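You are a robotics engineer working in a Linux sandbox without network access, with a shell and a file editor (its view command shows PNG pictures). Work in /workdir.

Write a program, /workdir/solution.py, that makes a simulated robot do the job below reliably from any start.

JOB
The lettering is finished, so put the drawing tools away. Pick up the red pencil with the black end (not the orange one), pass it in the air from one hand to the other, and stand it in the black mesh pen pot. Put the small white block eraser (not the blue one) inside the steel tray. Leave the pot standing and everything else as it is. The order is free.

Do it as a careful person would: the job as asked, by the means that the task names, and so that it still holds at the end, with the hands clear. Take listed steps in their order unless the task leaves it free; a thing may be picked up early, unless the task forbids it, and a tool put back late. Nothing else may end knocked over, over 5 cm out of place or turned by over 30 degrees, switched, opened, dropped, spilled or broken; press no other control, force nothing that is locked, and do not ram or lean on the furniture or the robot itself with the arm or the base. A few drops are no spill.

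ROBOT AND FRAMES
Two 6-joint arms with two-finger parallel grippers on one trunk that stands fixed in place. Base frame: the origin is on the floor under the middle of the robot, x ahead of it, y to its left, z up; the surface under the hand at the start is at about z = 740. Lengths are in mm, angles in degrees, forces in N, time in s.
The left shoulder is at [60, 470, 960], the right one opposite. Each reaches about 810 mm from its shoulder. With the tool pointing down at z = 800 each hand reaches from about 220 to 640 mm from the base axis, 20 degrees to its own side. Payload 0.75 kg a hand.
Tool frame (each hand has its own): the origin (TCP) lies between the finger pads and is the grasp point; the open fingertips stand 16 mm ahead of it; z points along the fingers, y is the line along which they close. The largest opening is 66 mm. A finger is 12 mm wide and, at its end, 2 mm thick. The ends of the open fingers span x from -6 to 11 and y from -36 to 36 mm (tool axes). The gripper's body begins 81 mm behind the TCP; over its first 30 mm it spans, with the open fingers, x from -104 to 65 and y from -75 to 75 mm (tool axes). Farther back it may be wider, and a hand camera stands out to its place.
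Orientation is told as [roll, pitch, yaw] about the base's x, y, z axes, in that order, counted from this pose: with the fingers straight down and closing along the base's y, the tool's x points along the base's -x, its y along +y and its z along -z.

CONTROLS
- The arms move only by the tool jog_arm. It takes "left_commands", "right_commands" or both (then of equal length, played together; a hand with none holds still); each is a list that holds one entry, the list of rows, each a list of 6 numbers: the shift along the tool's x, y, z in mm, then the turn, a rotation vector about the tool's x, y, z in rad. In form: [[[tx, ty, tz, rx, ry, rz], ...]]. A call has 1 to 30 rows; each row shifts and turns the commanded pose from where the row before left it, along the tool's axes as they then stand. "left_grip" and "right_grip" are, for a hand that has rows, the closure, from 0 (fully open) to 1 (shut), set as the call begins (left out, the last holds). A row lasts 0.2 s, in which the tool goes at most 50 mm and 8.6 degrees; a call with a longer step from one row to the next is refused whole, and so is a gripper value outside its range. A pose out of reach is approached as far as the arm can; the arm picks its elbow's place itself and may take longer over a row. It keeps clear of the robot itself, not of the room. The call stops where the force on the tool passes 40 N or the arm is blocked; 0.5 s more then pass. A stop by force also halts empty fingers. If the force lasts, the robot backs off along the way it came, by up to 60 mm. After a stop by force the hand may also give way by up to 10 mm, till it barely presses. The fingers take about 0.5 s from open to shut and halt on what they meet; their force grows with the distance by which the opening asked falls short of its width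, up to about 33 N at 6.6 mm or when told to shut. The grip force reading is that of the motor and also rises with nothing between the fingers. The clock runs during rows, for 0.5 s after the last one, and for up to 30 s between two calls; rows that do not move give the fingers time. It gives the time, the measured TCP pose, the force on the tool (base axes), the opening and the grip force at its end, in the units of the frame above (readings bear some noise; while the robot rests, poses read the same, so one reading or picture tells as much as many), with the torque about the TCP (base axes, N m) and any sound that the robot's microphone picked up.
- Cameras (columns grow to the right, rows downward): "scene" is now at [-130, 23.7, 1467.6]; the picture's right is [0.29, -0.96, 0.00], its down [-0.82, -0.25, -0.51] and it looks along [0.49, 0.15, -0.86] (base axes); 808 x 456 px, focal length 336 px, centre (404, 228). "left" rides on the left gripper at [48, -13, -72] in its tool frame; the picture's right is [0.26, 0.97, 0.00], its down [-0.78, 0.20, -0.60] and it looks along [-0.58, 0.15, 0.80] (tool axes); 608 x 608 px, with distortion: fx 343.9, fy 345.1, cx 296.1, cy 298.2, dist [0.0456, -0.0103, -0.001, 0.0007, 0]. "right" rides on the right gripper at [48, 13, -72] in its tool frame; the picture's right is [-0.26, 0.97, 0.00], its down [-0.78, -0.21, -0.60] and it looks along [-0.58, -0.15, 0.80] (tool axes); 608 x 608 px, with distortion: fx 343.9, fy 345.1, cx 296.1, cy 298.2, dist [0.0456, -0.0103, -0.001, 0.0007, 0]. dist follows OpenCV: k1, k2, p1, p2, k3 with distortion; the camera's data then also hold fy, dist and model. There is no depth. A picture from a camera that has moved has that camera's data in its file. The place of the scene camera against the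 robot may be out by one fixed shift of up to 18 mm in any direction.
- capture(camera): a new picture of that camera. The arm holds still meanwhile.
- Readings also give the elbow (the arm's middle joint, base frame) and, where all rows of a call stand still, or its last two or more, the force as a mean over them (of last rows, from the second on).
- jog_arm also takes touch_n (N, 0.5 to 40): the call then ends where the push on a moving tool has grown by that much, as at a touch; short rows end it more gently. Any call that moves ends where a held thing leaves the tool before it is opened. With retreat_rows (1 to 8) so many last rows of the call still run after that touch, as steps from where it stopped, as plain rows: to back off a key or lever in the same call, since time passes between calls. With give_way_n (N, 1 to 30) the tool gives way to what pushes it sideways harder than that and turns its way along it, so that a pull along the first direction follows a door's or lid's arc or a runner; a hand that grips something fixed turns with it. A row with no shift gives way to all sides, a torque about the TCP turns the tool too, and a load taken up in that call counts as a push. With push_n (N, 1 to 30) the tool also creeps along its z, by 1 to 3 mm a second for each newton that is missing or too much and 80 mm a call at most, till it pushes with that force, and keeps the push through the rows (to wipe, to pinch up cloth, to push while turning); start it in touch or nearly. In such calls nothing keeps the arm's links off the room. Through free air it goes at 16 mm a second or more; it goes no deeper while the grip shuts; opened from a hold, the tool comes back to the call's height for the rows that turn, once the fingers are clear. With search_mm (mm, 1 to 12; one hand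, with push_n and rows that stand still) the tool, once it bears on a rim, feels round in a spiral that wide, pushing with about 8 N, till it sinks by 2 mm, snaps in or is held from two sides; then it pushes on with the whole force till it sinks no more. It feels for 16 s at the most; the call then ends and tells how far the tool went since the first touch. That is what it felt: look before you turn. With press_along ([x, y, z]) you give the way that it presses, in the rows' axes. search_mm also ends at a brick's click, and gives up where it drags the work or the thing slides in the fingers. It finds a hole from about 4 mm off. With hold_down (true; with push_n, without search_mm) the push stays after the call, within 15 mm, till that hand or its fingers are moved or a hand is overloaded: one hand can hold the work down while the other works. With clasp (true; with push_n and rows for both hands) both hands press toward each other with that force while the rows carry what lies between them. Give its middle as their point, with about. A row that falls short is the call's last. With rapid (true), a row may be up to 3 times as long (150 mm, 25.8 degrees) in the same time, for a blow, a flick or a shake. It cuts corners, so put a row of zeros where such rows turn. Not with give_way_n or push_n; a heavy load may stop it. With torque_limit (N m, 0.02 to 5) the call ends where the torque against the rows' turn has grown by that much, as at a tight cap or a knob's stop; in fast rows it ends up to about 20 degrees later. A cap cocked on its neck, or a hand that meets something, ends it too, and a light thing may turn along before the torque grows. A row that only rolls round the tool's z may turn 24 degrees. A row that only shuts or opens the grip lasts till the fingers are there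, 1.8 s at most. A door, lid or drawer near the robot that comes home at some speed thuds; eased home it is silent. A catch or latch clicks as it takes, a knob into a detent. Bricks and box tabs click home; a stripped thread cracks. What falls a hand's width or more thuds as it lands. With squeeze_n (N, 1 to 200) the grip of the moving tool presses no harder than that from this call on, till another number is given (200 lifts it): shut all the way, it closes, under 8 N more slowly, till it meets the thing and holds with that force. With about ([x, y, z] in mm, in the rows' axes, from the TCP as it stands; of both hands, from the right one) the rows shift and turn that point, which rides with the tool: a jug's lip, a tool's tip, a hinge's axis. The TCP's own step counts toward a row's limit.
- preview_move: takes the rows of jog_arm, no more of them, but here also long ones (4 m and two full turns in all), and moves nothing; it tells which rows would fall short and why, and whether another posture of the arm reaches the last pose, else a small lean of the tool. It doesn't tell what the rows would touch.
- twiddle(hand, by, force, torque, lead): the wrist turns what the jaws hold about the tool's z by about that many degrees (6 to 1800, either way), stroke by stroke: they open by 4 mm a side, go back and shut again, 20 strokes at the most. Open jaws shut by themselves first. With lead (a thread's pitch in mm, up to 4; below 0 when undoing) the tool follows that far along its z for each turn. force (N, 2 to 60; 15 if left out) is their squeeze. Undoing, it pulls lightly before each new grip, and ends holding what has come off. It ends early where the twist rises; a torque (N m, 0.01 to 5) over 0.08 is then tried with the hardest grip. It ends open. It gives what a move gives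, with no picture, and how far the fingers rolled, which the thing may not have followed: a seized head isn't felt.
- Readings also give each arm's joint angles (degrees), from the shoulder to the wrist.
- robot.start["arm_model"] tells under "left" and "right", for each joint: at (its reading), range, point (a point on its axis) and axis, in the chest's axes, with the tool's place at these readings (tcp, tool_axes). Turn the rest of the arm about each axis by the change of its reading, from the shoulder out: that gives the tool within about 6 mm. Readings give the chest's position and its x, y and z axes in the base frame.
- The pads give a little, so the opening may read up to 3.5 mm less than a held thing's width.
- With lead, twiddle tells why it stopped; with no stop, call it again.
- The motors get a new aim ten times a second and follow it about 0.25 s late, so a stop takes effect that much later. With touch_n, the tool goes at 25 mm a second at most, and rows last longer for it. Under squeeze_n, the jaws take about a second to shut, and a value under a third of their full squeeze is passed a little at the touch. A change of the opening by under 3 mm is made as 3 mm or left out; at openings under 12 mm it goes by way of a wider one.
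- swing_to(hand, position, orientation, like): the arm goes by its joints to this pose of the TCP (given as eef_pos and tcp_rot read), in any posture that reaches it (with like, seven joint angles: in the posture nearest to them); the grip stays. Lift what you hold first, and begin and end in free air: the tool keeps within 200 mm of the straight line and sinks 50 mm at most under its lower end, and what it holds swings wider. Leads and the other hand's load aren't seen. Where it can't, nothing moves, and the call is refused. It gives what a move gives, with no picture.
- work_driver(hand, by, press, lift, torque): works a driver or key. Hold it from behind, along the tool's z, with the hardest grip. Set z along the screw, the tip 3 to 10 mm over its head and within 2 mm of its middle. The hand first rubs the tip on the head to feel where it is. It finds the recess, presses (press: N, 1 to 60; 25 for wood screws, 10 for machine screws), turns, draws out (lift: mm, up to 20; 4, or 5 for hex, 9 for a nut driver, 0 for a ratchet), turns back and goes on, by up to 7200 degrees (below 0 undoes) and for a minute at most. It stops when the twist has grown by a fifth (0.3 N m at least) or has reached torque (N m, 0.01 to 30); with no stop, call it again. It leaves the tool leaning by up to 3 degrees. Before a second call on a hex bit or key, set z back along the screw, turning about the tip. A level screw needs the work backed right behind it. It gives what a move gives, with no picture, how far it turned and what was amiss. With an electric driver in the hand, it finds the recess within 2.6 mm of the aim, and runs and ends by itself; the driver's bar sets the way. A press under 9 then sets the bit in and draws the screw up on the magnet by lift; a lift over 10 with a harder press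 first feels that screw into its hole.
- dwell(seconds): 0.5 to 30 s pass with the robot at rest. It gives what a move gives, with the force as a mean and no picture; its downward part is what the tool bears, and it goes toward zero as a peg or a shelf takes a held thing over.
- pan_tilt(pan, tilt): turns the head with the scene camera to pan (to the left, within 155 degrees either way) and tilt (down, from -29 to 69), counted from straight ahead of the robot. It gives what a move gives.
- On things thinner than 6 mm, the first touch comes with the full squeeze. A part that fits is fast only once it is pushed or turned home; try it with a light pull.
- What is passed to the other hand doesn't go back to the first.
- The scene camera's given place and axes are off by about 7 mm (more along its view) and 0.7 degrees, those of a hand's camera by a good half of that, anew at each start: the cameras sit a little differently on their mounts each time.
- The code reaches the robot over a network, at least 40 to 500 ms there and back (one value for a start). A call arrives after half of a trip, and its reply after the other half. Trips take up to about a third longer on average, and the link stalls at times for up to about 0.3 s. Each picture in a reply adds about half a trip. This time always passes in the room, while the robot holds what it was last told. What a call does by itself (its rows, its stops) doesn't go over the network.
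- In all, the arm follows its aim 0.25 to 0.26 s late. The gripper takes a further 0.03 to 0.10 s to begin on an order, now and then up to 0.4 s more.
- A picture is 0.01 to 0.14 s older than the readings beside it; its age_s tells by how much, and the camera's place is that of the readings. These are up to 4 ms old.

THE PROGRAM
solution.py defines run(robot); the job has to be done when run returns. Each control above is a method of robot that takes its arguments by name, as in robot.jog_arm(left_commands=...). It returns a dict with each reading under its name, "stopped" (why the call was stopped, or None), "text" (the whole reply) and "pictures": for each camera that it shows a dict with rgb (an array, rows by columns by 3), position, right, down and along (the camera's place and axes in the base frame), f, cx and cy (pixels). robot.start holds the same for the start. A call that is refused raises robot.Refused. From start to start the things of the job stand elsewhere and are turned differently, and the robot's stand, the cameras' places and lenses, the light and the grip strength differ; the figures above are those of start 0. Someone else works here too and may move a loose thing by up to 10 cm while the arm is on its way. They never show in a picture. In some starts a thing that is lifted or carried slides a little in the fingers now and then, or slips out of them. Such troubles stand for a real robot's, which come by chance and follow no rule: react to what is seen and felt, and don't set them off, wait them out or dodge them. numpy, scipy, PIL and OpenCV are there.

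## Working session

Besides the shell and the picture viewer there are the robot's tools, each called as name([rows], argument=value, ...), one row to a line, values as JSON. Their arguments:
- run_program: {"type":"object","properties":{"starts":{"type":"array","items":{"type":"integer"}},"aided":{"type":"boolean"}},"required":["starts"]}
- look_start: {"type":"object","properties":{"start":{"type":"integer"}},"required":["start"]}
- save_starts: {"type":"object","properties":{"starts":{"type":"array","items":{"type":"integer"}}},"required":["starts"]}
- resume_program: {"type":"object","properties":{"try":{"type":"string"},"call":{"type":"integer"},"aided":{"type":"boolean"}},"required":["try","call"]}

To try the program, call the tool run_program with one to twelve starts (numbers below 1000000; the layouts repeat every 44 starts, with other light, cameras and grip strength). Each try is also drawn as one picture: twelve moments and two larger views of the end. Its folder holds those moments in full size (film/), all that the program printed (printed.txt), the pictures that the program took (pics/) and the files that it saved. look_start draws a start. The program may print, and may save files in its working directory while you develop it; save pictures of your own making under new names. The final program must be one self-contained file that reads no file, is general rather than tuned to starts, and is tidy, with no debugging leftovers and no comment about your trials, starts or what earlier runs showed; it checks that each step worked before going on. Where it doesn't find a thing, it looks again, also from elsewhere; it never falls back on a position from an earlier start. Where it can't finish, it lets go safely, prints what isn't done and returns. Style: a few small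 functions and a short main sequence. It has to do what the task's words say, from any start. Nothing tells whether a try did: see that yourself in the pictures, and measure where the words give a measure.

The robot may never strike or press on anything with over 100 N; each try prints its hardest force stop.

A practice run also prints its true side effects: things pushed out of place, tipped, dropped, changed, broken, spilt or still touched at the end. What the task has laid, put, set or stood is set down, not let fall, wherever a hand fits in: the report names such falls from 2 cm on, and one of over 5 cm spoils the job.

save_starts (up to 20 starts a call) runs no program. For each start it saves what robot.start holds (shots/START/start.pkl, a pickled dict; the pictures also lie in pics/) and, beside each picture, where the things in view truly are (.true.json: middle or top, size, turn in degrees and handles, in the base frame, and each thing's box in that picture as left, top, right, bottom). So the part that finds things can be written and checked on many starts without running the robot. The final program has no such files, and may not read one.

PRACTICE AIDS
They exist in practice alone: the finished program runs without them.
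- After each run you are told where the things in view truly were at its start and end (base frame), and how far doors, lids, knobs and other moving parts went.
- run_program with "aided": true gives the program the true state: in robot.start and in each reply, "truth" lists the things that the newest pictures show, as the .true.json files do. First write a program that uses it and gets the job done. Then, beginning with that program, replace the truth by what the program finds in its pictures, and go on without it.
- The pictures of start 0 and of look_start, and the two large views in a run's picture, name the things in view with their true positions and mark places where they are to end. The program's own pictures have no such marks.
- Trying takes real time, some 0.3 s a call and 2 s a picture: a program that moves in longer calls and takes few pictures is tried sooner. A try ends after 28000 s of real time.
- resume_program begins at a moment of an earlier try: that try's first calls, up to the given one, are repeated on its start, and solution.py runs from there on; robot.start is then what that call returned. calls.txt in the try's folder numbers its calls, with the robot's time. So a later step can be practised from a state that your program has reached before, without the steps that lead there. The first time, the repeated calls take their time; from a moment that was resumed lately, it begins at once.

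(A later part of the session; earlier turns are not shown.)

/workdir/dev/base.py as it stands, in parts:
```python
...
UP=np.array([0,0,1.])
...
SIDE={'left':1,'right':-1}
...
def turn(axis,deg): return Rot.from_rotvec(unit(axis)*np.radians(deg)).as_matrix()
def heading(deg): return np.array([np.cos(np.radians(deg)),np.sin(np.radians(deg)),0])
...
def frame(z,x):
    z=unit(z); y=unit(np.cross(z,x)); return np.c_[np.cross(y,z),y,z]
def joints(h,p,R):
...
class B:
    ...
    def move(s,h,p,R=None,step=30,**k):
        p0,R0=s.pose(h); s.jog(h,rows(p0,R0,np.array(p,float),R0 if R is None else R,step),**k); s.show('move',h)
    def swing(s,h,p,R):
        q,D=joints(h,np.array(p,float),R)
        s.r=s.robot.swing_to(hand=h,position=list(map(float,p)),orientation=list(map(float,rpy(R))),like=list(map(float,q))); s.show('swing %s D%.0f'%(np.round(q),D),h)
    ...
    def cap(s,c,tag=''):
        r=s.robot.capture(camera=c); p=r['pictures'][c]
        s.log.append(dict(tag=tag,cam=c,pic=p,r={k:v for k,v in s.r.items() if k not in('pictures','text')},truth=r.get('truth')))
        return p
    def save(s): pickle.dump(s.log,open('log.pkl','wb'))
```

View /workdir/view/a.png

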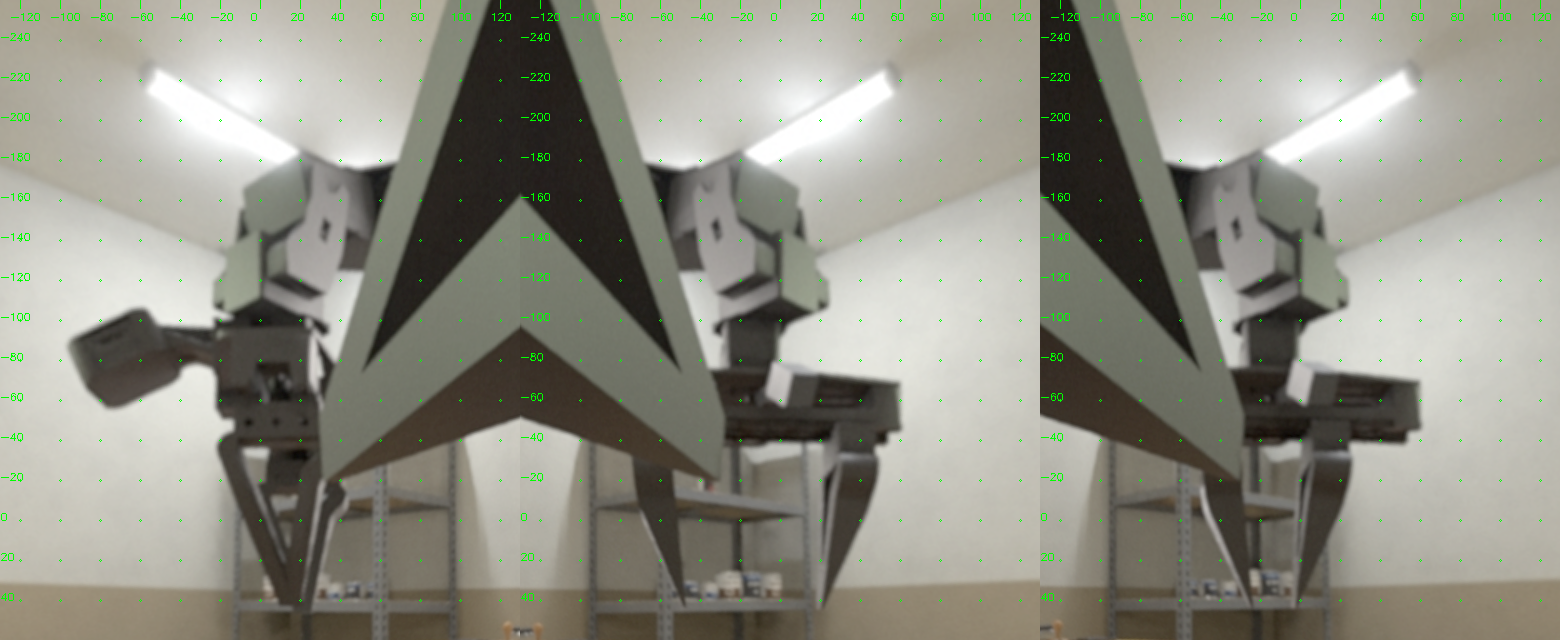

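```bash
cd /workdir; cat > dev/layouts.py <<'E'
import json,pickle
def layout(i):
    T={}
    for c in ['scene','left','right']:
        for t in json.load(open(f'/workdir/shots/{i}/pics/000_{c}.true.json'))['things']:
            if 'centre' in t:
                n=t['name']
                if n=='eraser' and t['size'][0]>40: n='blue'
                if n=='paper ball' and t['centre'][2]<756: n='ball2'
                T[n]=t
    return T
E
cat > dev/plan0.py <<'E'
import sys; sys.path.insert(0,'/workdir/dev')
from base import *
from layouts import layout
import itertools
def box(x,y,z,step=14):
    g=[np.linspace(a,b,int(np.ceil((b-a)/step))+1) for a,b in(x,y,z)]
    P=np.stack(np.meshgrid(*g),-1).reshape(-1,3)
    return P[((P==P.min(0))|(P==P.max(0))).any(1)]
def hull(h,gap):
    P=[box((-27,27),(-75,75),(-112,-78)),box((-104,-30),(-23,23),(-135,-81)),box((33,65),(-13*SIDE[h]-15,-13*SIDE[h]+15),(-90,-57)),box((-32,32),(-32,32),(-230,-125),25)]
    for z in range(-66,0,10):
        w=min(26,.36*(16-z))
        P+=[np.array([[2+a*(6+w),s*(gap/2+2+w),z] for a in(-1,0,1) for s in(-1,1)])]
    return np.vstack(P)
def cyl(P,c,r,top):
    d=np.hypot(P[...,0]-c[0],P[...,1]-c[1])-r; e=P[...,2]-top
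    return np.where((d>0)&(e>0),np.hypot(d,e),np.maximum(d,e))
def plan(h,c,yaw,T,kind):
    best=[]
    H=hull(h,30 if kind=='p' else 46)
    for flip,s,dl,al,be in itertools.product((0,180),(0,20,40,55) if kind=='p' else (0,),(-40,-20,0,20,40) if kind=='p' else (-20,0,20),range(-40,41,8),range(-16,17,8) if kind=='p' else range(-32,33,8)):
        x=heading(yaw+flip+dl); y=np.cross(-UP,x)
        R=np.c_[x,y,-UP]@turn([0,1,0],al)@turn([1,0,0],be)
        p=np.r_[c[:2],741]+s*heading(yaw+flip)-16*R[:,2]
        q,D=joints(h,p,R)
        if q is None or D>580 or abs(q[6])>160 or q[5]<15 or abs(q[4])>80: continue
        P=p+H@R.T
        cl=cyl(P,T['pen pot']['centre'],40,838).min()
        tb=(P[P[:,2].argsort()][:,2][(H[P[:,2].argsort(),2]<-50)].min()-740)
        cost=(al/25)**2+(be/(8 if kind=='p' else 16))**2+(dl/20)**2+(s/50)**2+(max(0,D-545)/15)**2+(max(0,35-cl)/10)**2+(max(0,25-tb)/8)**2
        best.append((cost,flip,s,dl,al,be,D,cl,tb,q[6]))
    return min(best) if best else None
for i in range(32):
    T=layout(i)
    f=lambda b: None if b is None else 'c%.1f s%d dl%d al%d be%d D%.0f cl%.0f tb%.0f j7 %.0f'%(b[:1]+b[2:])
    print(i,'P',f(plan('right',T['HB pencil']['centre'],T['HB pencil']['yaw'],T,'p')),'| EL',f(plan('left',T['eraser']['centre'],T['eraser']['yaw'],T,'e')),'| ER',f(plan('right',T['eraser']['centre'],T['eraser']['yaw'],T,'e')))
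E
time python3 dev/plan0.py
```

```text
0 P c1.7 s20 dl0 al-16 be8 D550 cl88 tb49 j7 -76 | EL c39.8 s0 dl0 al-8 be32 D575 cl-21 tb30 j7 137 | ER c2.0 s0 dl0 al-24 be-16 D506 cl33 tb38 j7 -52
1 P c0.6 s20 dl0 al-16 be0 D547 cl53 tb53 j7 68 | EL None | ER c8.5 s0 dl20 al-16 be-32 D563 cl22 tb24 j7 24
2 P c0.4 s0 dl0 al16 be0 D509 cl39 tb62 j7 49 | EL None | ER c21.5 s0 dl20 al0 be-16 D563 cl-8 tb56 j7 30
3 P c0.0 s0 dl0 al0 be0 D482 cl84 tb73 j7 -24 | EL None | ER c2.3 s0 dl0 al0 be-24 D504 cl34 tb46 j7 -18
4 P c0.7 s20 dl0 al-16 be0 D551 cl57 tb53 j7 26 | EL c0.2 s0 dl0 al-8 be0 D550 cl93 tb64 j7 -3 | ER c17.9 s0 dl-20 al-32 be32 D578 cl25 tb6 j7 -82
5 P c2.1 s20 dl0 al-24 be8 D548 cl265 tb37 j7 -82 | EL c3.4 s0 dl0 al32 be8 D563 cl43 tb25 j7 160 | ER c0.9 s0 dl0 al16 be-8 D552 cl70 tb54 j7 101
6 P c2.4 s0 dl-20 al-16 be8 D545 cl105 tb49 j7 -69 | EL c9.0 s0 dl-20 al-32 be24 D543 cl15 tb21 j7 -42 | ER c19.7 s0 dl-20 al-32 be24 D561 cl1 tb13 j7 -121
7 P c0.0 s0 dl0 al0 be0 D537 cl188 tb73 j7 48 | EL c1.9 s0 dl0 al-32 be8 D543 cl143 tb28 j7 31 | ER None
8 P c2.4 s0 dl-20 al-16 be8 D545 cl165 tb49 j7 -77 | EL c1.4 s0 dl0 al16 be16 D546 cl160 tb46 j7 123 | ER None
9 P c0.6 s20 dl0 al-16 be0 D540 cl67 tb53 j7 -57 | EL c4.2 s0 dl0 al-40 be0 D550 cl59 tb15 j7 27 | ER c11.9 s0 dl0 al16 be24 D573 cl11 tb36 j7 -90
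10 P c2.4 s0 dl-20 al-16 be8 D546 cl228 tb49 j7 -77 | EL c9.4 s0 dl20 al24 be32 D571 cl87 tb20 j7 97 | ER c1.1 s0 dl0 al-24 be0 D551 cl70 tb41 j7 -0
11 P c0.0 s0 dl0 al0 be0 D548 cl155 tb73 j7 -123 | EL c6.3 s0 dl0 al-32 be24 D567 cl68 tb21 j7 62 | ER c0.4 s0 dl0 al-8 be-8 D548 cl101 tb60 j7 41
12 P c0.1 s0 dl0 al-8 be0 D535 cl192 tb64 j7 6 | EL None | ER c2.3 s0 dl0 al-24 be-16 D554 cl117 tb38 j7 84
13 P c2.9 s20 dl20 al-32 be0 D550 cl52 tb28 j7 69 | EL c3.8 s0 dl0 al-24 be24 D556 cl31 tb28 j7 39 | ER c8.7 s0 dl-20 al0 be-32 D568 cl23 tb35 j7 42
14 P c0.1 s0 dl0 al-8 be0 D544 cl102 tb64 j7 50 | EL c1.4 s0 dl0 al-16 be16 D537 cl35 tb45 j7 23 | ER c6.9 s0 dl20 al-8 be-16 D573 cl24 tb51 j7 37
15 P c0.0 s0 dl0 al0 be0 D499 cl160 tb73 j7 66 | EL c7.9 s0 dl0 al-40 be16 D563 cl29 tb13 j7 2 | ER c1.1 s0 dl0 al0 be-16 D549 cl69 tb56 j7 67
16 P c0.1 s0 dl0 al-8 be0 D532 cl105 tb64 j7 -13 | EL c63.8 s0 dl0 al-40 be24 D576 cl-36 tb10 j7 16 | ER c1.6 s0 dl0 al-24 be8 D551 cl30 tb37 j7 -134
17 P c0.6 s20 dl0 al-16 be0 D547 cl100 tb53 j7 -64 | EL c0.9 s0 dl0 al-24 be0 D529 cl105 tb41 j7 1 | ER None
18 P c0.0 s0 dl0 al0 be0 D528 cl84 tb73 j7 -30 | EL None | ER c2.8 s0 dl20 al-24 be-8 D534 cl27 tb40 j7 -78
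19 P c4.3 s0 dl20 al-32 be-8 D556 cl31 tb28 j7 59 | EL c2.4 s0 dl0 al-32 be0 D558 cl107 tb28 j7 -2 | ER None
20 P c0.0 s0 dl0 al0 be0 D513 cl98 tb73 j7 -21 | EL c0.4 s0 dl0 al-8 be8 D529 cl42 tb60 j7 29 | ER c9.1 s0 dl20 al-8 be-32 D566 cl21 tb30 j7 19
21 P c1.6 s40 dl0 al-24 be0 D549 cl88 tb41 j7 48 | EL c1.6 s0 dl0 al-32 be0 D546 cl86 tb28 j7 7 | ER None
22 P c0.3 s20 dl0 al-8 be0 D535 cl66 tb64 j7 35 | EL c1.2 s0 dl0 al-24 be-8 D537 cl51 tb37 j7 -57 | ER c7.2 s0 dl20 al0 be24 D558 cl17 tb46 j7 -44
23 P c0.0 s0 dl0 al0 be0 D528 cl173 tb73 j7 -7 | EL c2.7 s0 dl0 al-24 be16 D529 cl26 tb38 j7 -62 | ER c8.7 s0 dl0 al-32 be-16 D557 cl12 tb26 j7 -77
24 P c0.0 s0 dl0 al0 be0 D456 cl94 tb73 j7 -9 | EL c1.6 s0 dl0 al-8 be-16 D556 cl77 tb51 j7 -86 | ER c21.8 s0 dl20 al-40 be24 D579 cl20 tb2 j7 -14
25 P c0.5 s20 dl0 al-8 be0 D447 cl30 tb64 j7 -65 | EL c1.1 s0 dl0 al-24 be0 D551 cl39 tb41 j7 -8 | ER c0.6 s0 dl0 al16 be0 D541 cl31 tb62 j7 -54
26 P c1.5 s20 dl0 al-8 be-8 D543 cl30 tb61 j7 -20 | EL c3.1 s0 dl0 al-32 be16 D552 cl30 tb26 j7 -35 | ER c13.5 s0 dl20 al24 be-24 D570 cl9 tb30 j7 52
27 P c4.0 s20 dl20 al-32 be-8 D552 cl71 tb28 j7 71 | EL None | ER c0.2 s0 dl0 al-8 be0 D541 cl32 tb64 j7 51
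28 P c0.1 s0 dl0 al0 be0 D550 cl169 tb73 j7 -12 | EL c7.0 s0 dl0 al24 be32 D564 cl51 tb20 j7 117 | ER c0.4 s0 dl0 al16 be0 D536 cl99 tb62 j7 147
29 P c3.5 s0 dl-20 al24 be-8 D557 cl223 tb44 j7 103 | EL c2.4 s0 dl0 al-8 be24 D544 cl52 tb41 j7 75 | ER c0.4 s0 dl0 al-16 be0 D547 cl40 tb53 j7 32
30 P c6.0 s0 dl20 al-32 be-8 D568 cl46 tb28 j7 79 | EL c21.7 s0 dl0 al-8 be16 D577 cl-5 tb51 j7 130 | ER c2.3 s0 dl0 al-32 be-8 D534 cl29 tb28 j7 -55
31 P c0.1 s0 dl0 al8 be0 D541 cl156 tb68 j7 128 | EL c3.8 s0 dl0 al-16 be24 D561 cl86 tb35 j7 87 | ER c14.1 s0 dl-20 al-40 be-24 D577 cl44 tb10 j7 6
real	0m12.988s
user	0m13.093s
sys	0m0.048s
```

```bash
cd /workdir; cat > dev/collect.py <<'E'
import itertools
def box(x,y,z,step=14):
    g=[np.linspace(a,b,int(np.ceil((b-a)/step))+1) for a,b in(x,y,z)]
    P=np.stack(np.meshgrid(*g),-1).reshape(-1,3)
    return P[((P==P.min(0))|(P==P.max(0))).any(1)]
def hull(h,gap):
    P=[box((-27,27),(-75,75),(-112,-78)),box((-104,-30),(-23,23),(-135,-81)),box((33,65),(-13*SIDE[h]-15,-13*SIDE[h]+15),(-90,-57)),box((-32,32),(-32,32),(-230,-125),25)]
    for z in range(-66,0,10):
        w=min(26,.36*(16-z))
        P+=[np.array([[2+a*(6+w),s*(gap/2+2+w),z] for a in(-1,0,1) for s in(-1,1)])]
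    return np.vstack(P)
def cyl(P,c,r,top):
    d=np.hypot(P[...,0]-c[0],P[...,1]-c[1])-r; e=P[...,2]-top
    return np.where((d>0)&(e>0),np.hypot(d,e),np.maximum(d,e))
def plan(h,c,yaw,pot,kind):
    best=[]
    H=hull(h,30 if kind=='p' else 52)
    for flip,s,dl,al,be in itertools.product((0,180) if kind=='p' else (0,90,180,270),(0,20,40) if kind=='p' else (0,),(-40,-20,0,20,40) if kind=='p' else (-25,-12,0,12,25),range(-40,41,8),range(-16,17,8) if kind=='p' else range(-32,33,8)):
        x=heading(yaw+flip+dl); y=np.cross(-UP,x)
        R=np.c_[x,y,-UP]@turn([0,1,0],al)@turn([1,0,0],be)
        p=np.r_[c[:2],741]+s*heading(yaw+flip)-16*R[:,2]
        q,D=joints(h,p,R)
        if q is None or D>580 or abs(q[6])>160 or q[5]<15 or abs(q[4])>80: continue
        P=p+H@R.T
        cl=cyl(P,pot,40,838).min()
        tb=P[H[:,2]<-50,2].min()-740
        cost=(al/25)**2+(be/(8 if kind=='p' else 16))**2+(dl/20)**2+(s/50)**2+(max(0,D-545)/15)**2+(max(0,35-cl)/10)**2+(max(0,25-tb)/8)**2+(flip%180>0)
        best.append((cost,flip,s,dl,al,be,D,cl,tb,p,R))
    return min(best,key=lambda b:b[0]) if best else (99,)
def things(r,T):
    for t in r['truth']:
        if 'centre' in t and not(t['name']=='eraser' and t['size'][0]>40): T[t['name']]=t
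    return T
def park(b,h): b.swing(h,[280,420*SIDE[h],980],frame(-UP,-heading(-10*SIDE[h])))
def run(robot):
    b=B(robot); b.show=lambda *a:None
    T=things(robot.start,{})
    b.r=robot.pan_tilt(pan=0,tilt=48)
    for h in SIDE: park(b,h)
    b.cap('scene','park'); things(b.log[-1],T)
    for name,kind in(('eraser','e'),('HB pencil','p')):
        t=T[name]; pot=T['pen pot']['centre']
        P={h:plan(h,t['centre'],t['yaw'],pot,kind) for h in (SIDE if kind=='e' else['right'])}
        h=min(P,key=lambda h:P[h][0]); print(name,h,np.round(P[h][:9],1),end=' ')
        p,R=P[h][9:]
        b.swing(h,p+UP*130-R[:,2]*30,R)
        b.cap(h,name+' far'); T2=things(b.log[-1],dict(T))
        moved=[(n,T[n]['centre'],T2[n]['centre']) for n in T if np.linalg.norm(np.subtract(T[n]['centre'],T2[n]['centre']))>3]
        if not moved:
            b.move(h,p+UP*45,R); b.cap(h,name+' near'); T2=things(b.log[-1],dict(T))
            moved=[(n,T[n]['centre'],T2[n]['centre'],'near') for n in T if np.linalg.norm(np.subtract(T[n]['centre'],T2[n]['centre']))>3]
            b.move(h,p+UP*130-R[:,2]*30,R)
        print('MOVED %s'%moved if moved else ''); T=T2
        park(b,h)
    b.cap('scene','end'); T2=things(b.log[-1],dict(T))
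    print([(n,T[n]['centre'],T2[n]['centre'],'end') for n in T if np.linalg.norm(np.subtract(T[n]['centre'],T2[n]['centre']))>3])
    b.save()
E
cat dev/base.py dev/collect.py > solution.py
```

```text
(no output)
```

run_program(starts=[1,2,3,4,5,6], aided=true)

```text
start 1: the program ran to its end; ended at 20 s after 14 calls; force stops 0; side effects: none; picture: runs/006_start1/film.png
truly, at the start (base frame, mm): HB pencil middle [619.0, -277.0, 744.0], turned -34.0 degrees; pen pot top [460.0, -147.0, 744.0], turned 167.0 degrees; eraser middle [604.0, -64.0, 745.0], turned -32.0 degrees; steel tray top [395.0, 218.0, 744.0], turned -166.0 degrees; pen pot middle [460.0, -147.0, 789.0], turned 167.0 degrees; steel tray middle [395.0, 218.0, 753.0], turned -166.0 degrees; pot sharpener middle [462.0, 231.0, 760.0], turned -135.0 degrees; paper ball middle [438.0, -367.0, 757.0]; sponge middle [339.0, -453.0, 756.0]; ruler middle [540.0, 280.0, 764.0], turned -112.0 degrees
truly, at the end (base frame, mm): HB pencil middle [619.0, -277.0, 744.0], turned -34.0 degrees; pen pot top [460.0, -147.0, 744.0], turned 167.0 degrees; eraser middle [604.0, -64.0, 745.0], turned -32.0 degrees; steel tray top [395.0, 218.0, 744.0], turned -166.0 degrees; sponge middle [339.0, -453.0, 756.0]; paper ball middle [312.0, -551.0, 755.0]; paper ball middle [438.0, -367.0, 757.0]; steel tray middle [395.0, 218.0, 753.0], turned -166.0 degrees; pot sharpener middle [462.0, 231.0, 760.0], turned -135.0 degrees; practice sheet middle [523.0, -494.0, 740.0], its own corners [[544.0, -368.0, 740.0], [396.0, -516.0, 740.0], [501.0, -621.0, 740.0], [649.0, -472.0, 740.0]], 100% lying open; ruler middle [540.0, 280.0, 764.0], turned -112.0 degrees; shavings drawer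 middle [414.0, -710.0, 763.0], slid to 0.0 (shut 0.0, open 46.0); pen pot middle [460.0, -147.0, 789.0], turned 167.0 degrees; sharpener crank middle [372.0, -759.0, 801.0], turned to 0.0 degrees (shut 0.0, open 360.0)
truly, parts that move: shavings drawer slides from 0 (shut) to 46 (open) mm: 0 at the start, 0 to 0 on the way, 0 at the end; sharpener crank turns from 0 (shut) to 360 (open) degrees: 0 at the start, 0 to 0 on the way, 0 at the end
eraser right [  8.5 180.    0.   12.   -8.  -32.  572.   26.   28.4] 
HB pencil right [  0.6 180.   20.    0.  -16.    0.  547.4  52.8  53.3] MOVED [('paper ball', [438.0, -367.0, 757.0], [312.0, -551.0, 755.0])]
[('paper ball', [312.0, -551.0, 755.0], [438.0, -367.0, 757.0], 'end')]

start 2: the program ran to its end; ended at 22 s after 14 calls; force stops 0; side effects: none; picture: runs/006_start2/film.png
truly, at the start (base frame, mm): HB pencil middle [503.0, -291.0, 744.0], turned 140.0 degrees; pen pot top [470.0, -166.0, 744.0], turned 135.0 degrees; eraser middle [544.0, -115.0, 745.0], turned -25.0 degrees; steel tray top [395.0, 218.0, 744.0], turned -166.0 degrees; pen pot middle [470.0, -166.0, 789.0], turned 135.0 degrees; paper ball middle [438.0, -367.0, 757.0]; steel tray middle [395.0, 218.0, 753.0], turned -166.0 degrees; pot sharpener middle [462.0, 231.0, 760.0], turned -135.0 degrees; sponge middle [339.0, -453.0, 756.0]; ruler middle [540.0, 280.0, 764.0], turned -112.0 degrees; practice sheet middle [523.0, -494.0, 740.0], its own corners [[544.0, -368.0, 740.0], [396.0, -516.0, 740.0], [501.0, -621.0, 740.0], [649.0, -472.0, 740.0]], 100% lying open; paper ball middle [312.0, -551.0, 755.0]
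truly, at the end (base frame, mm): HB pencil middle [503.0, -291.0, 744.0], turned 140.0 degrees; eraser middle [544.0, -115.0, 745.0], turned -25.0 degrees; steel tray top [395.0, 218.0, 744.0], turned -166.0 degrees; sponge middle [339.0, -453.0, 756.0]; paper ball middle [312.0, -551.0, 755.0]; paper ball middle [438.0, -367.0, 757.0]; steel tray middle [395.0, 218.0, 753.0], turned -166.0 degrees; pot sharpener middle [462.0, 231.0, 760.0], turned -135.0 degrees; practice sheet middle [523.0, -494.0, 740.0], its own corners [[544.0, -368.0, 740.0], [396.0, -516.0, 740.0], [501.0, -621.0, 740.0], [649.0, -472.0, 740.0]], 100% lying open; ruler middle [540.0, 280.0, 764.0], turned -112.0 degrees; pen pot middle [470.0, -166.0, 789.0], turned 135.0 degrees; shavings drawer middle [414.0, -710.0, 763.0], slid to 0.0 (shut 0.0, open 46.0); sharpener crank middle [372.0, -759.0, 801.0], turned to 0.0 degrees (shut 0.0, open 360.0)
truly, parts that move: shavings drawer slides from 0 (shut) to 46 (open) mm: 0 at the start, 0 to 0 on the way, 0 at the end; sharpener crank turns from 0 (shut) to 360 (open) degrees: 0 at the start, 0 to 0 on the way, 0 at the end
eraser right [ 20.3 180.    0.   25.   -8.   -8.  558.6  -6.9  59.5] 
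HB pencil right [4.000e-01 0.000e+00 0.000e+00 0.000e+00 1.600e+01 0.000e+00 5.086e+02
 3.850e+01 6.200e+01] MOVED [('paper ball', [438.0, -367.0, 757.0], [312.0, -551.0, 755.0])]
[('paper ball', [312.0, -551.0, 755.0], [438.0, -367.0, 757.0], 'end')]

start 3: the program ran to its end; ended at 19 s after 14 calls; force stops 0; side effects: none; picture: runs/006_start3/film.png
truly, at the start (base frame, mm): HB pencil middle [494.0, -260.0, 744.0], turned -130.0 degrees; pen pot top [398.0, -80.0, 744.0], turned 162.0 degrees; eraser middle [460.0, -157.0, 745.0], turned 30.0 degrees; steel tray top [360.0, 253.0, 744.0], turned -166.0 degrees; paper ball middle [403.0, -332.0, 757.0]; pen pot middle [398.0, -80.0, 789.0], turned 162.0 degrees; sponge middle [304.0, -417.0, 756.0]; steel tray middle [360.0, 253.0, 753.0], turned -166.0 degrees; practice sheet middle [487.0, -459.0, 740.0], its own corners [[509.0, -332.0, 740.0], [361.0, -481.0, 740.0], [465.0, -585.0, 740.0], [614.0, -437.0, 740.0]], 100% lying open; pot sharpener middle [426.0, 267.0, 760.0], turned -135.0 degrees; paper ball middle [277.0, -516.0, 755.0]; ruler middle [505.0, 315.0, 764.0], turned -112.0 degrees
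truly, at the end (base frame, mm): HB pencil middle [494.0, -260.0, 744.0], turned -130.0 degrees; eraser middle [460.0, -157.0, 745.0], turned 30.0 degrees; steel tray top [360.0, 253.0, 744.0], turned -166.0 degrees; sponge middle [304.0, -417.0, 756.0]; paper ball middle [277.0, -516.0, 755.0]; paper ball middle [403.0, -332.0, 757.0]; steel tray middle [360.0, 253.0, 753.0], turned -166.0 degrees; pot sharpener middle [426.0, 267.0, 760.0], turned -135.0 degrees; practice sheet middle [487.0, -459.0, 740.0], its own corners [[509.0, -332.0, 740.0], [361.0, -481.0, 740.0], [465.0, -585.0, 740.0], [614.0, -437.0, 740.0]], 100% lying open; ruler middle [505.0, 315.0, 764.0], turned -112.0 degrees; shavings drawer middle [379.0, -675.0, 763.0], slid to 0.0 (shut 0.0, open 46.0); sharpener crank middle [337.0, -724.0, 801.0], turned to 0.0 degrees (shut 0.0, open 360.0); pen pot middle [398.0, -80.0, 789.0], turned 162.0 degrees; 2B pencil middle [622.0, -509.0, 744.0], turned -131.0 degrees; 4B pencil middle [649.0, -522.0, 744.0], turned -137.0 degrees
truly, parts that move: shavings drawer slides from 0 (shut) to 46 (open) mm: 0 at the start, 0 to 0 on the way, 0 at the end; sharpener crank turns from 0 (shut) to 360 (open) degrees: 0 at the start, 0 to 0 on the way, 0 at the end
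eraser right [  2.  270.    0.    0.  -24.    0.  503.7  31.9  41.3] MOVED [('paper ball', [403.0, -332.0, 757.0], [277.0, -516.0, 755.0])]
HB pencil right [  0.    0.    0.    0.    0.    0.  482.1  84.4  73. ] 
[('paper ball', [277.0, -516.0, 755.0], [403.0, -332.0, 757.0], 'end')]

start 4: the program ran to its end; ended at 28 s after 17 calls; force stops 0; side effects: none; picture: runs/006_start4/film.png
truly, at the start (base frame, mm): HB pencil middle [561.0, -96.0, 744.0], turned -162.0 degrees; pen pot top [361.0, -57.0, 744.0], turned -9.0 degrees; eraser middle [503.0, 95.0, 745.0], turned -43.0 degrees; steel tray top [360.0, 253.0, 744.0], turned -166.0 degrees; pot sharpener middle [426.0, 267.0, 760.0], turned -135.0 degrees; steel tray middle [360.0, 253.0, 753.0], turned -166.0 degrees; pen pot middle [361.0, -57.0, 789.0], turned -9.0 degrees; ruler middle [505.0, 315.0, 764.0], turned -112.0 degrees; paper ball middle [403.0, -332.0, 757.0]; sponge middle [304.0, -417.0, 756.0]; practice sheet middle [487.0, -459.0, 740.0], its own corners [[509.0, -332.0, 740.0], [361.0, -481.0, 740.0], [465.0, -585.0, 740.0], [614.0, -437.0, 740.0]], 100% lying open
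truly, at the end (base frame, mm): HB pencil middle [561.0, -96.0, 744.0], turned -162.0 degrees; pen pot top [361.0, -57.0, 744.0], turned -9.0 degrees; eraser middle [503.0, 95.0, 745.0], turned -43.0 degrees; steel tray top [360.0, 253.0, 744.0], turned -166.0 degrees; sponge middle [304.0, -417.0, 756.0]; paper ball middle [276.0, -516.0, 755.0]; paper ball middle [403.0, -332.0, 757.0]; steel tray middle [360.0, 253.0, 753.0], turned -166.0 degrees; pot sharpener middle [426.0, 267.0, 760.0], turned -135.0 degrees; practice sheet middle [487.0, -459.0, 740.0], its own corners [[509.0, -332.0, 740.0], [361.0, -481.0, 740.0], [465.0, -585.0, 740.0], [614.0, -437.0, 740.0]], 100% lying open; ruler middle [505.0, 315.0, 764.0], turned -112.0 degrees; shavings drawer middle [379.0, -675.0, 763.0], slid to 0.0 (shut 0.0, open 46.0); sharpener crank middle [337.0, -724.0, 801.0], turned to 0.0 degrees (shut 0.0, open 360.0); pen pot middle [361.0, -57.0, 789.0], turned -9.0 degrees; 2B pencil middle [622.0, -509.0, 744.0], turned -131.0 degrees; 4B pencil middle [649.0, -522.0, 744.0], turned -137.0 degrees
truly, parts that move: shavings drawer slides from 0 (shut) to 46 (open) mm: 0 at the start, 0 to 0 on the way, 0 at the end; sharpener crank turns from 0 (shut) to 360 (open) degrees: 0 at the start, 0 to 0 on the way, 0 at the end
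eraser left [ 2.000e-01  1.800e+02  0.000e+00  0.000e+00 -8.000e+00  0.000e+00
  5.505e+02  9.300e+01  6.420e+01] 
HB pencil right [  0.7   0.   20.    0.  -16.    0.  550.7  57.2  53.3] 
[]

start 5: the program ran to its end; ended at 22 s after 17 calls; force stops 0; side effects: none; picture: runs/006_start5/film.png
truly, at the start (base frame, mm): HB pencil middle [630.0, -225.0, 744.0], turned 84.0 degrees; pen pot top [305.0, -51.0, 744.0], turned -6.0 degrees; eraser middle [493.0, -53.0, 745.0], turned 111.0 degrees; steel tray top [360.0, 253.0, 744.0], turned -166.0 degrees; pen pot middle [305.0, -51.0, 789.0], turned -6.0 degrees; paper ball middle [403.0, -332.0, 757.0]; steel tray middle [360.0, 253.0, 753.0], turned -166.0 degrees; pot sharpener middle [426.0, 267.0, 760.0], turned -135.0 degrees; sponge middle [304.0, -417.0, 756.0]; ruler middle [505.0, 315.0, 764.0], turned -112.0 degrees; practice sheet middle [487.0, -459.0, 740.0], its own corners [[509.0, -332.0, 740.0], [361.0, -481.0, 740.0], [465.0, -585.0, 740.0], [614.0, -437.0, 740.0]], 100% lying open; paper ball middle [277.0, -516.0, 755.0]
truly, at the end (base frame, mm): HB pencil middle [630.0, -225.0, 744.0], turned 84.0 degrees; pen pot top [305.0, -51.0, 744.0], turned -6.0 degrees; eraser middle [493.0, -53.0, 745.0], turned 111.0 degrees; steel tray top [360.0, 253.0, 744.0], turned -166.0 degrees; sponge middle [304.0, -417.0, 756.0]; paper ball middle [277.0, -516.0, 755.0]; paper ball middle [403.0, -332.0, 757.0]; steel tray middle [360.0, 253.0, 753.0], turned -166.0 degrees; pot sharpener middle [426.0, 267.0, 760.0], turned -135.0 degrees; practice sheet middle [487.0, -459.0, 740.0], its own corners [[509.0, -332.0, 740.0], [361.0, -481.0, 740.0], [465.0, -585.0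, 740.0], [614.0, -437.0, 740.0]], 100% lying open; ruler middle [505.0, 315.0, 764.0], turned -112.0 degrees; shavings drawer middle [379.0, -675.0, 763.0], slid to 0.0 (shut 0.0, open 46.0); sharpener crank middle [337.0, -724.0, 801.0], turned to 0.0 degrees (shut 0.0, open 360.0); pen pot middle [305.0, -51.0, 789.0], turned -6.0 degrees; 2B pencil middle [622.0, -509.0, 744.0], turned -131.0 degrees; 4B pencil middle [649.0, -522.0, 744.0], turned -137.0 degrees
truly, parts that move: shavings drawer slides from 0 (shut) to 46 (open) mm: 0 at the start, 0 to 0 on the way, 0 at the end; sharpener crank turns from 0 (shut) to 360 (open) degrees: 0 at the start, 0 to 0 on the way, 0 at the end
eraser right [  0.9   0.    0.    0.   16.   -8.  552.4  69.6  54.1] 
HB pencil right [  2.1 180.   20.    0.  -24.    8.  548.2 264.6  37. ] 
[]

start 6: the program ran to its end; ended at 26 s after 17 calls; force stops 0; side effects: none; picture: runs/006_start6/film.png
truly, at the start (base frame, mm): HB pencil middle [578.0, -168.0, 744.0], turned -71.0 degrees; pen pot top [409.0, -43.0, 744.0], turned 104.0 degrees; eraser middle [495.0, -10.0, 745.0], turned 158.0 degrees; steel tray top [360.0, 253.0, 744.0], turned -166.0 degrees; pot sharpener middle [426.0, 267.0, 760.0], turned -135.0 degrees; steel tray middle [360.0, 253.0, 753.0], turned -166.0 degrees; ruler middle [505.0, 315.0, 764.0], turned -112.0 degrees; pen pot middle [409.0, -43.0, 789.0], turned 104.0 degrees; paper ball middle [403.0, -332.0, 757.0]; sponge middle [304.0, -417.0, 756.0]
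truly, at the end (base frame, mm): HB pencil middle [578.0, -168.0, 744.0], turned -71.0 degrees; pen pot top [409.0, -43.0, 744.0], turned 104.0 degrees; eraser middle [495.0, -10.0, 745.0], turned 158.0 degrees; steel tray top [360.0, 253.0, 744.0], turned -166.0 degrees; sponge middle [304.0, -417.0, 756.0]; paper ball middle [276.0, -516.0, 755.0]; paper ball middle [403.0, -332.0, 757.0]; steel tray middle [360.0, 253.0, 753.0], turned -166.0 degrees; pot sharpener middle [426.0, 267.0, 760.0], turned -135.0 degrees; practice sheet middle [487.0, -459.0, 740.0], its own corners [[509.0, -332.0, 740.0], [361.0, -481.0, 740.0], [465.0, -585.0, 740.0], [614.0, -437.0, 740.0]], 100% lying open; ruler middle [505.0, 315.0, 764.0], turned -112.0 degrees; shavings drawer middle [379.0, -675.0, 763.0], slid to 0.0 (shut 0.0, open 46.0); sharpener crank middle [337.0, -724.0, 801.0], turned to 0.0 degrees (shut 0.0, open 360.0); 2B pencil middle [622.0, -509.0, 744.0], turned -131.0 degrees; 4B pencil middle [649.0, -522.0, 744.0], turned -137.0 degrees; pen pot middle [409.0, -43.0, 789.0], turned 104.0 degrees
truly, parts that move: shavings drawer slides from 0 (shut) to 46 (open) mm: 0 at the start, 0 to 0 on the way, 0 at the end; sharpener crank turns from 0 (shut) to 360 (open) degrees: 0 at the start, 0 to 0 on the way, 0 at the end
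eraser left [  6.6  90.    0.    0.   32.   16.  553.   20.   19.6] 
HB pencil right [  2.4   0.    0.  -20.  -16.    8.  544.7 105.2  48.8] 
[]
```

```bash
cd /workdir; sed -i "s/if 'centre' in t and not(t\['name'\]=='eraser'/if 'centre' in t and t['name']!='paper ball' and not(t['name']=='eraser'/; s/^import itertools/import itertools; np.set_printoptions(suppress=True,linewidth=200)/" dev/collect.py; cat dev/base.py dev/collect.py > solution.py
```

```text
(no output)
```

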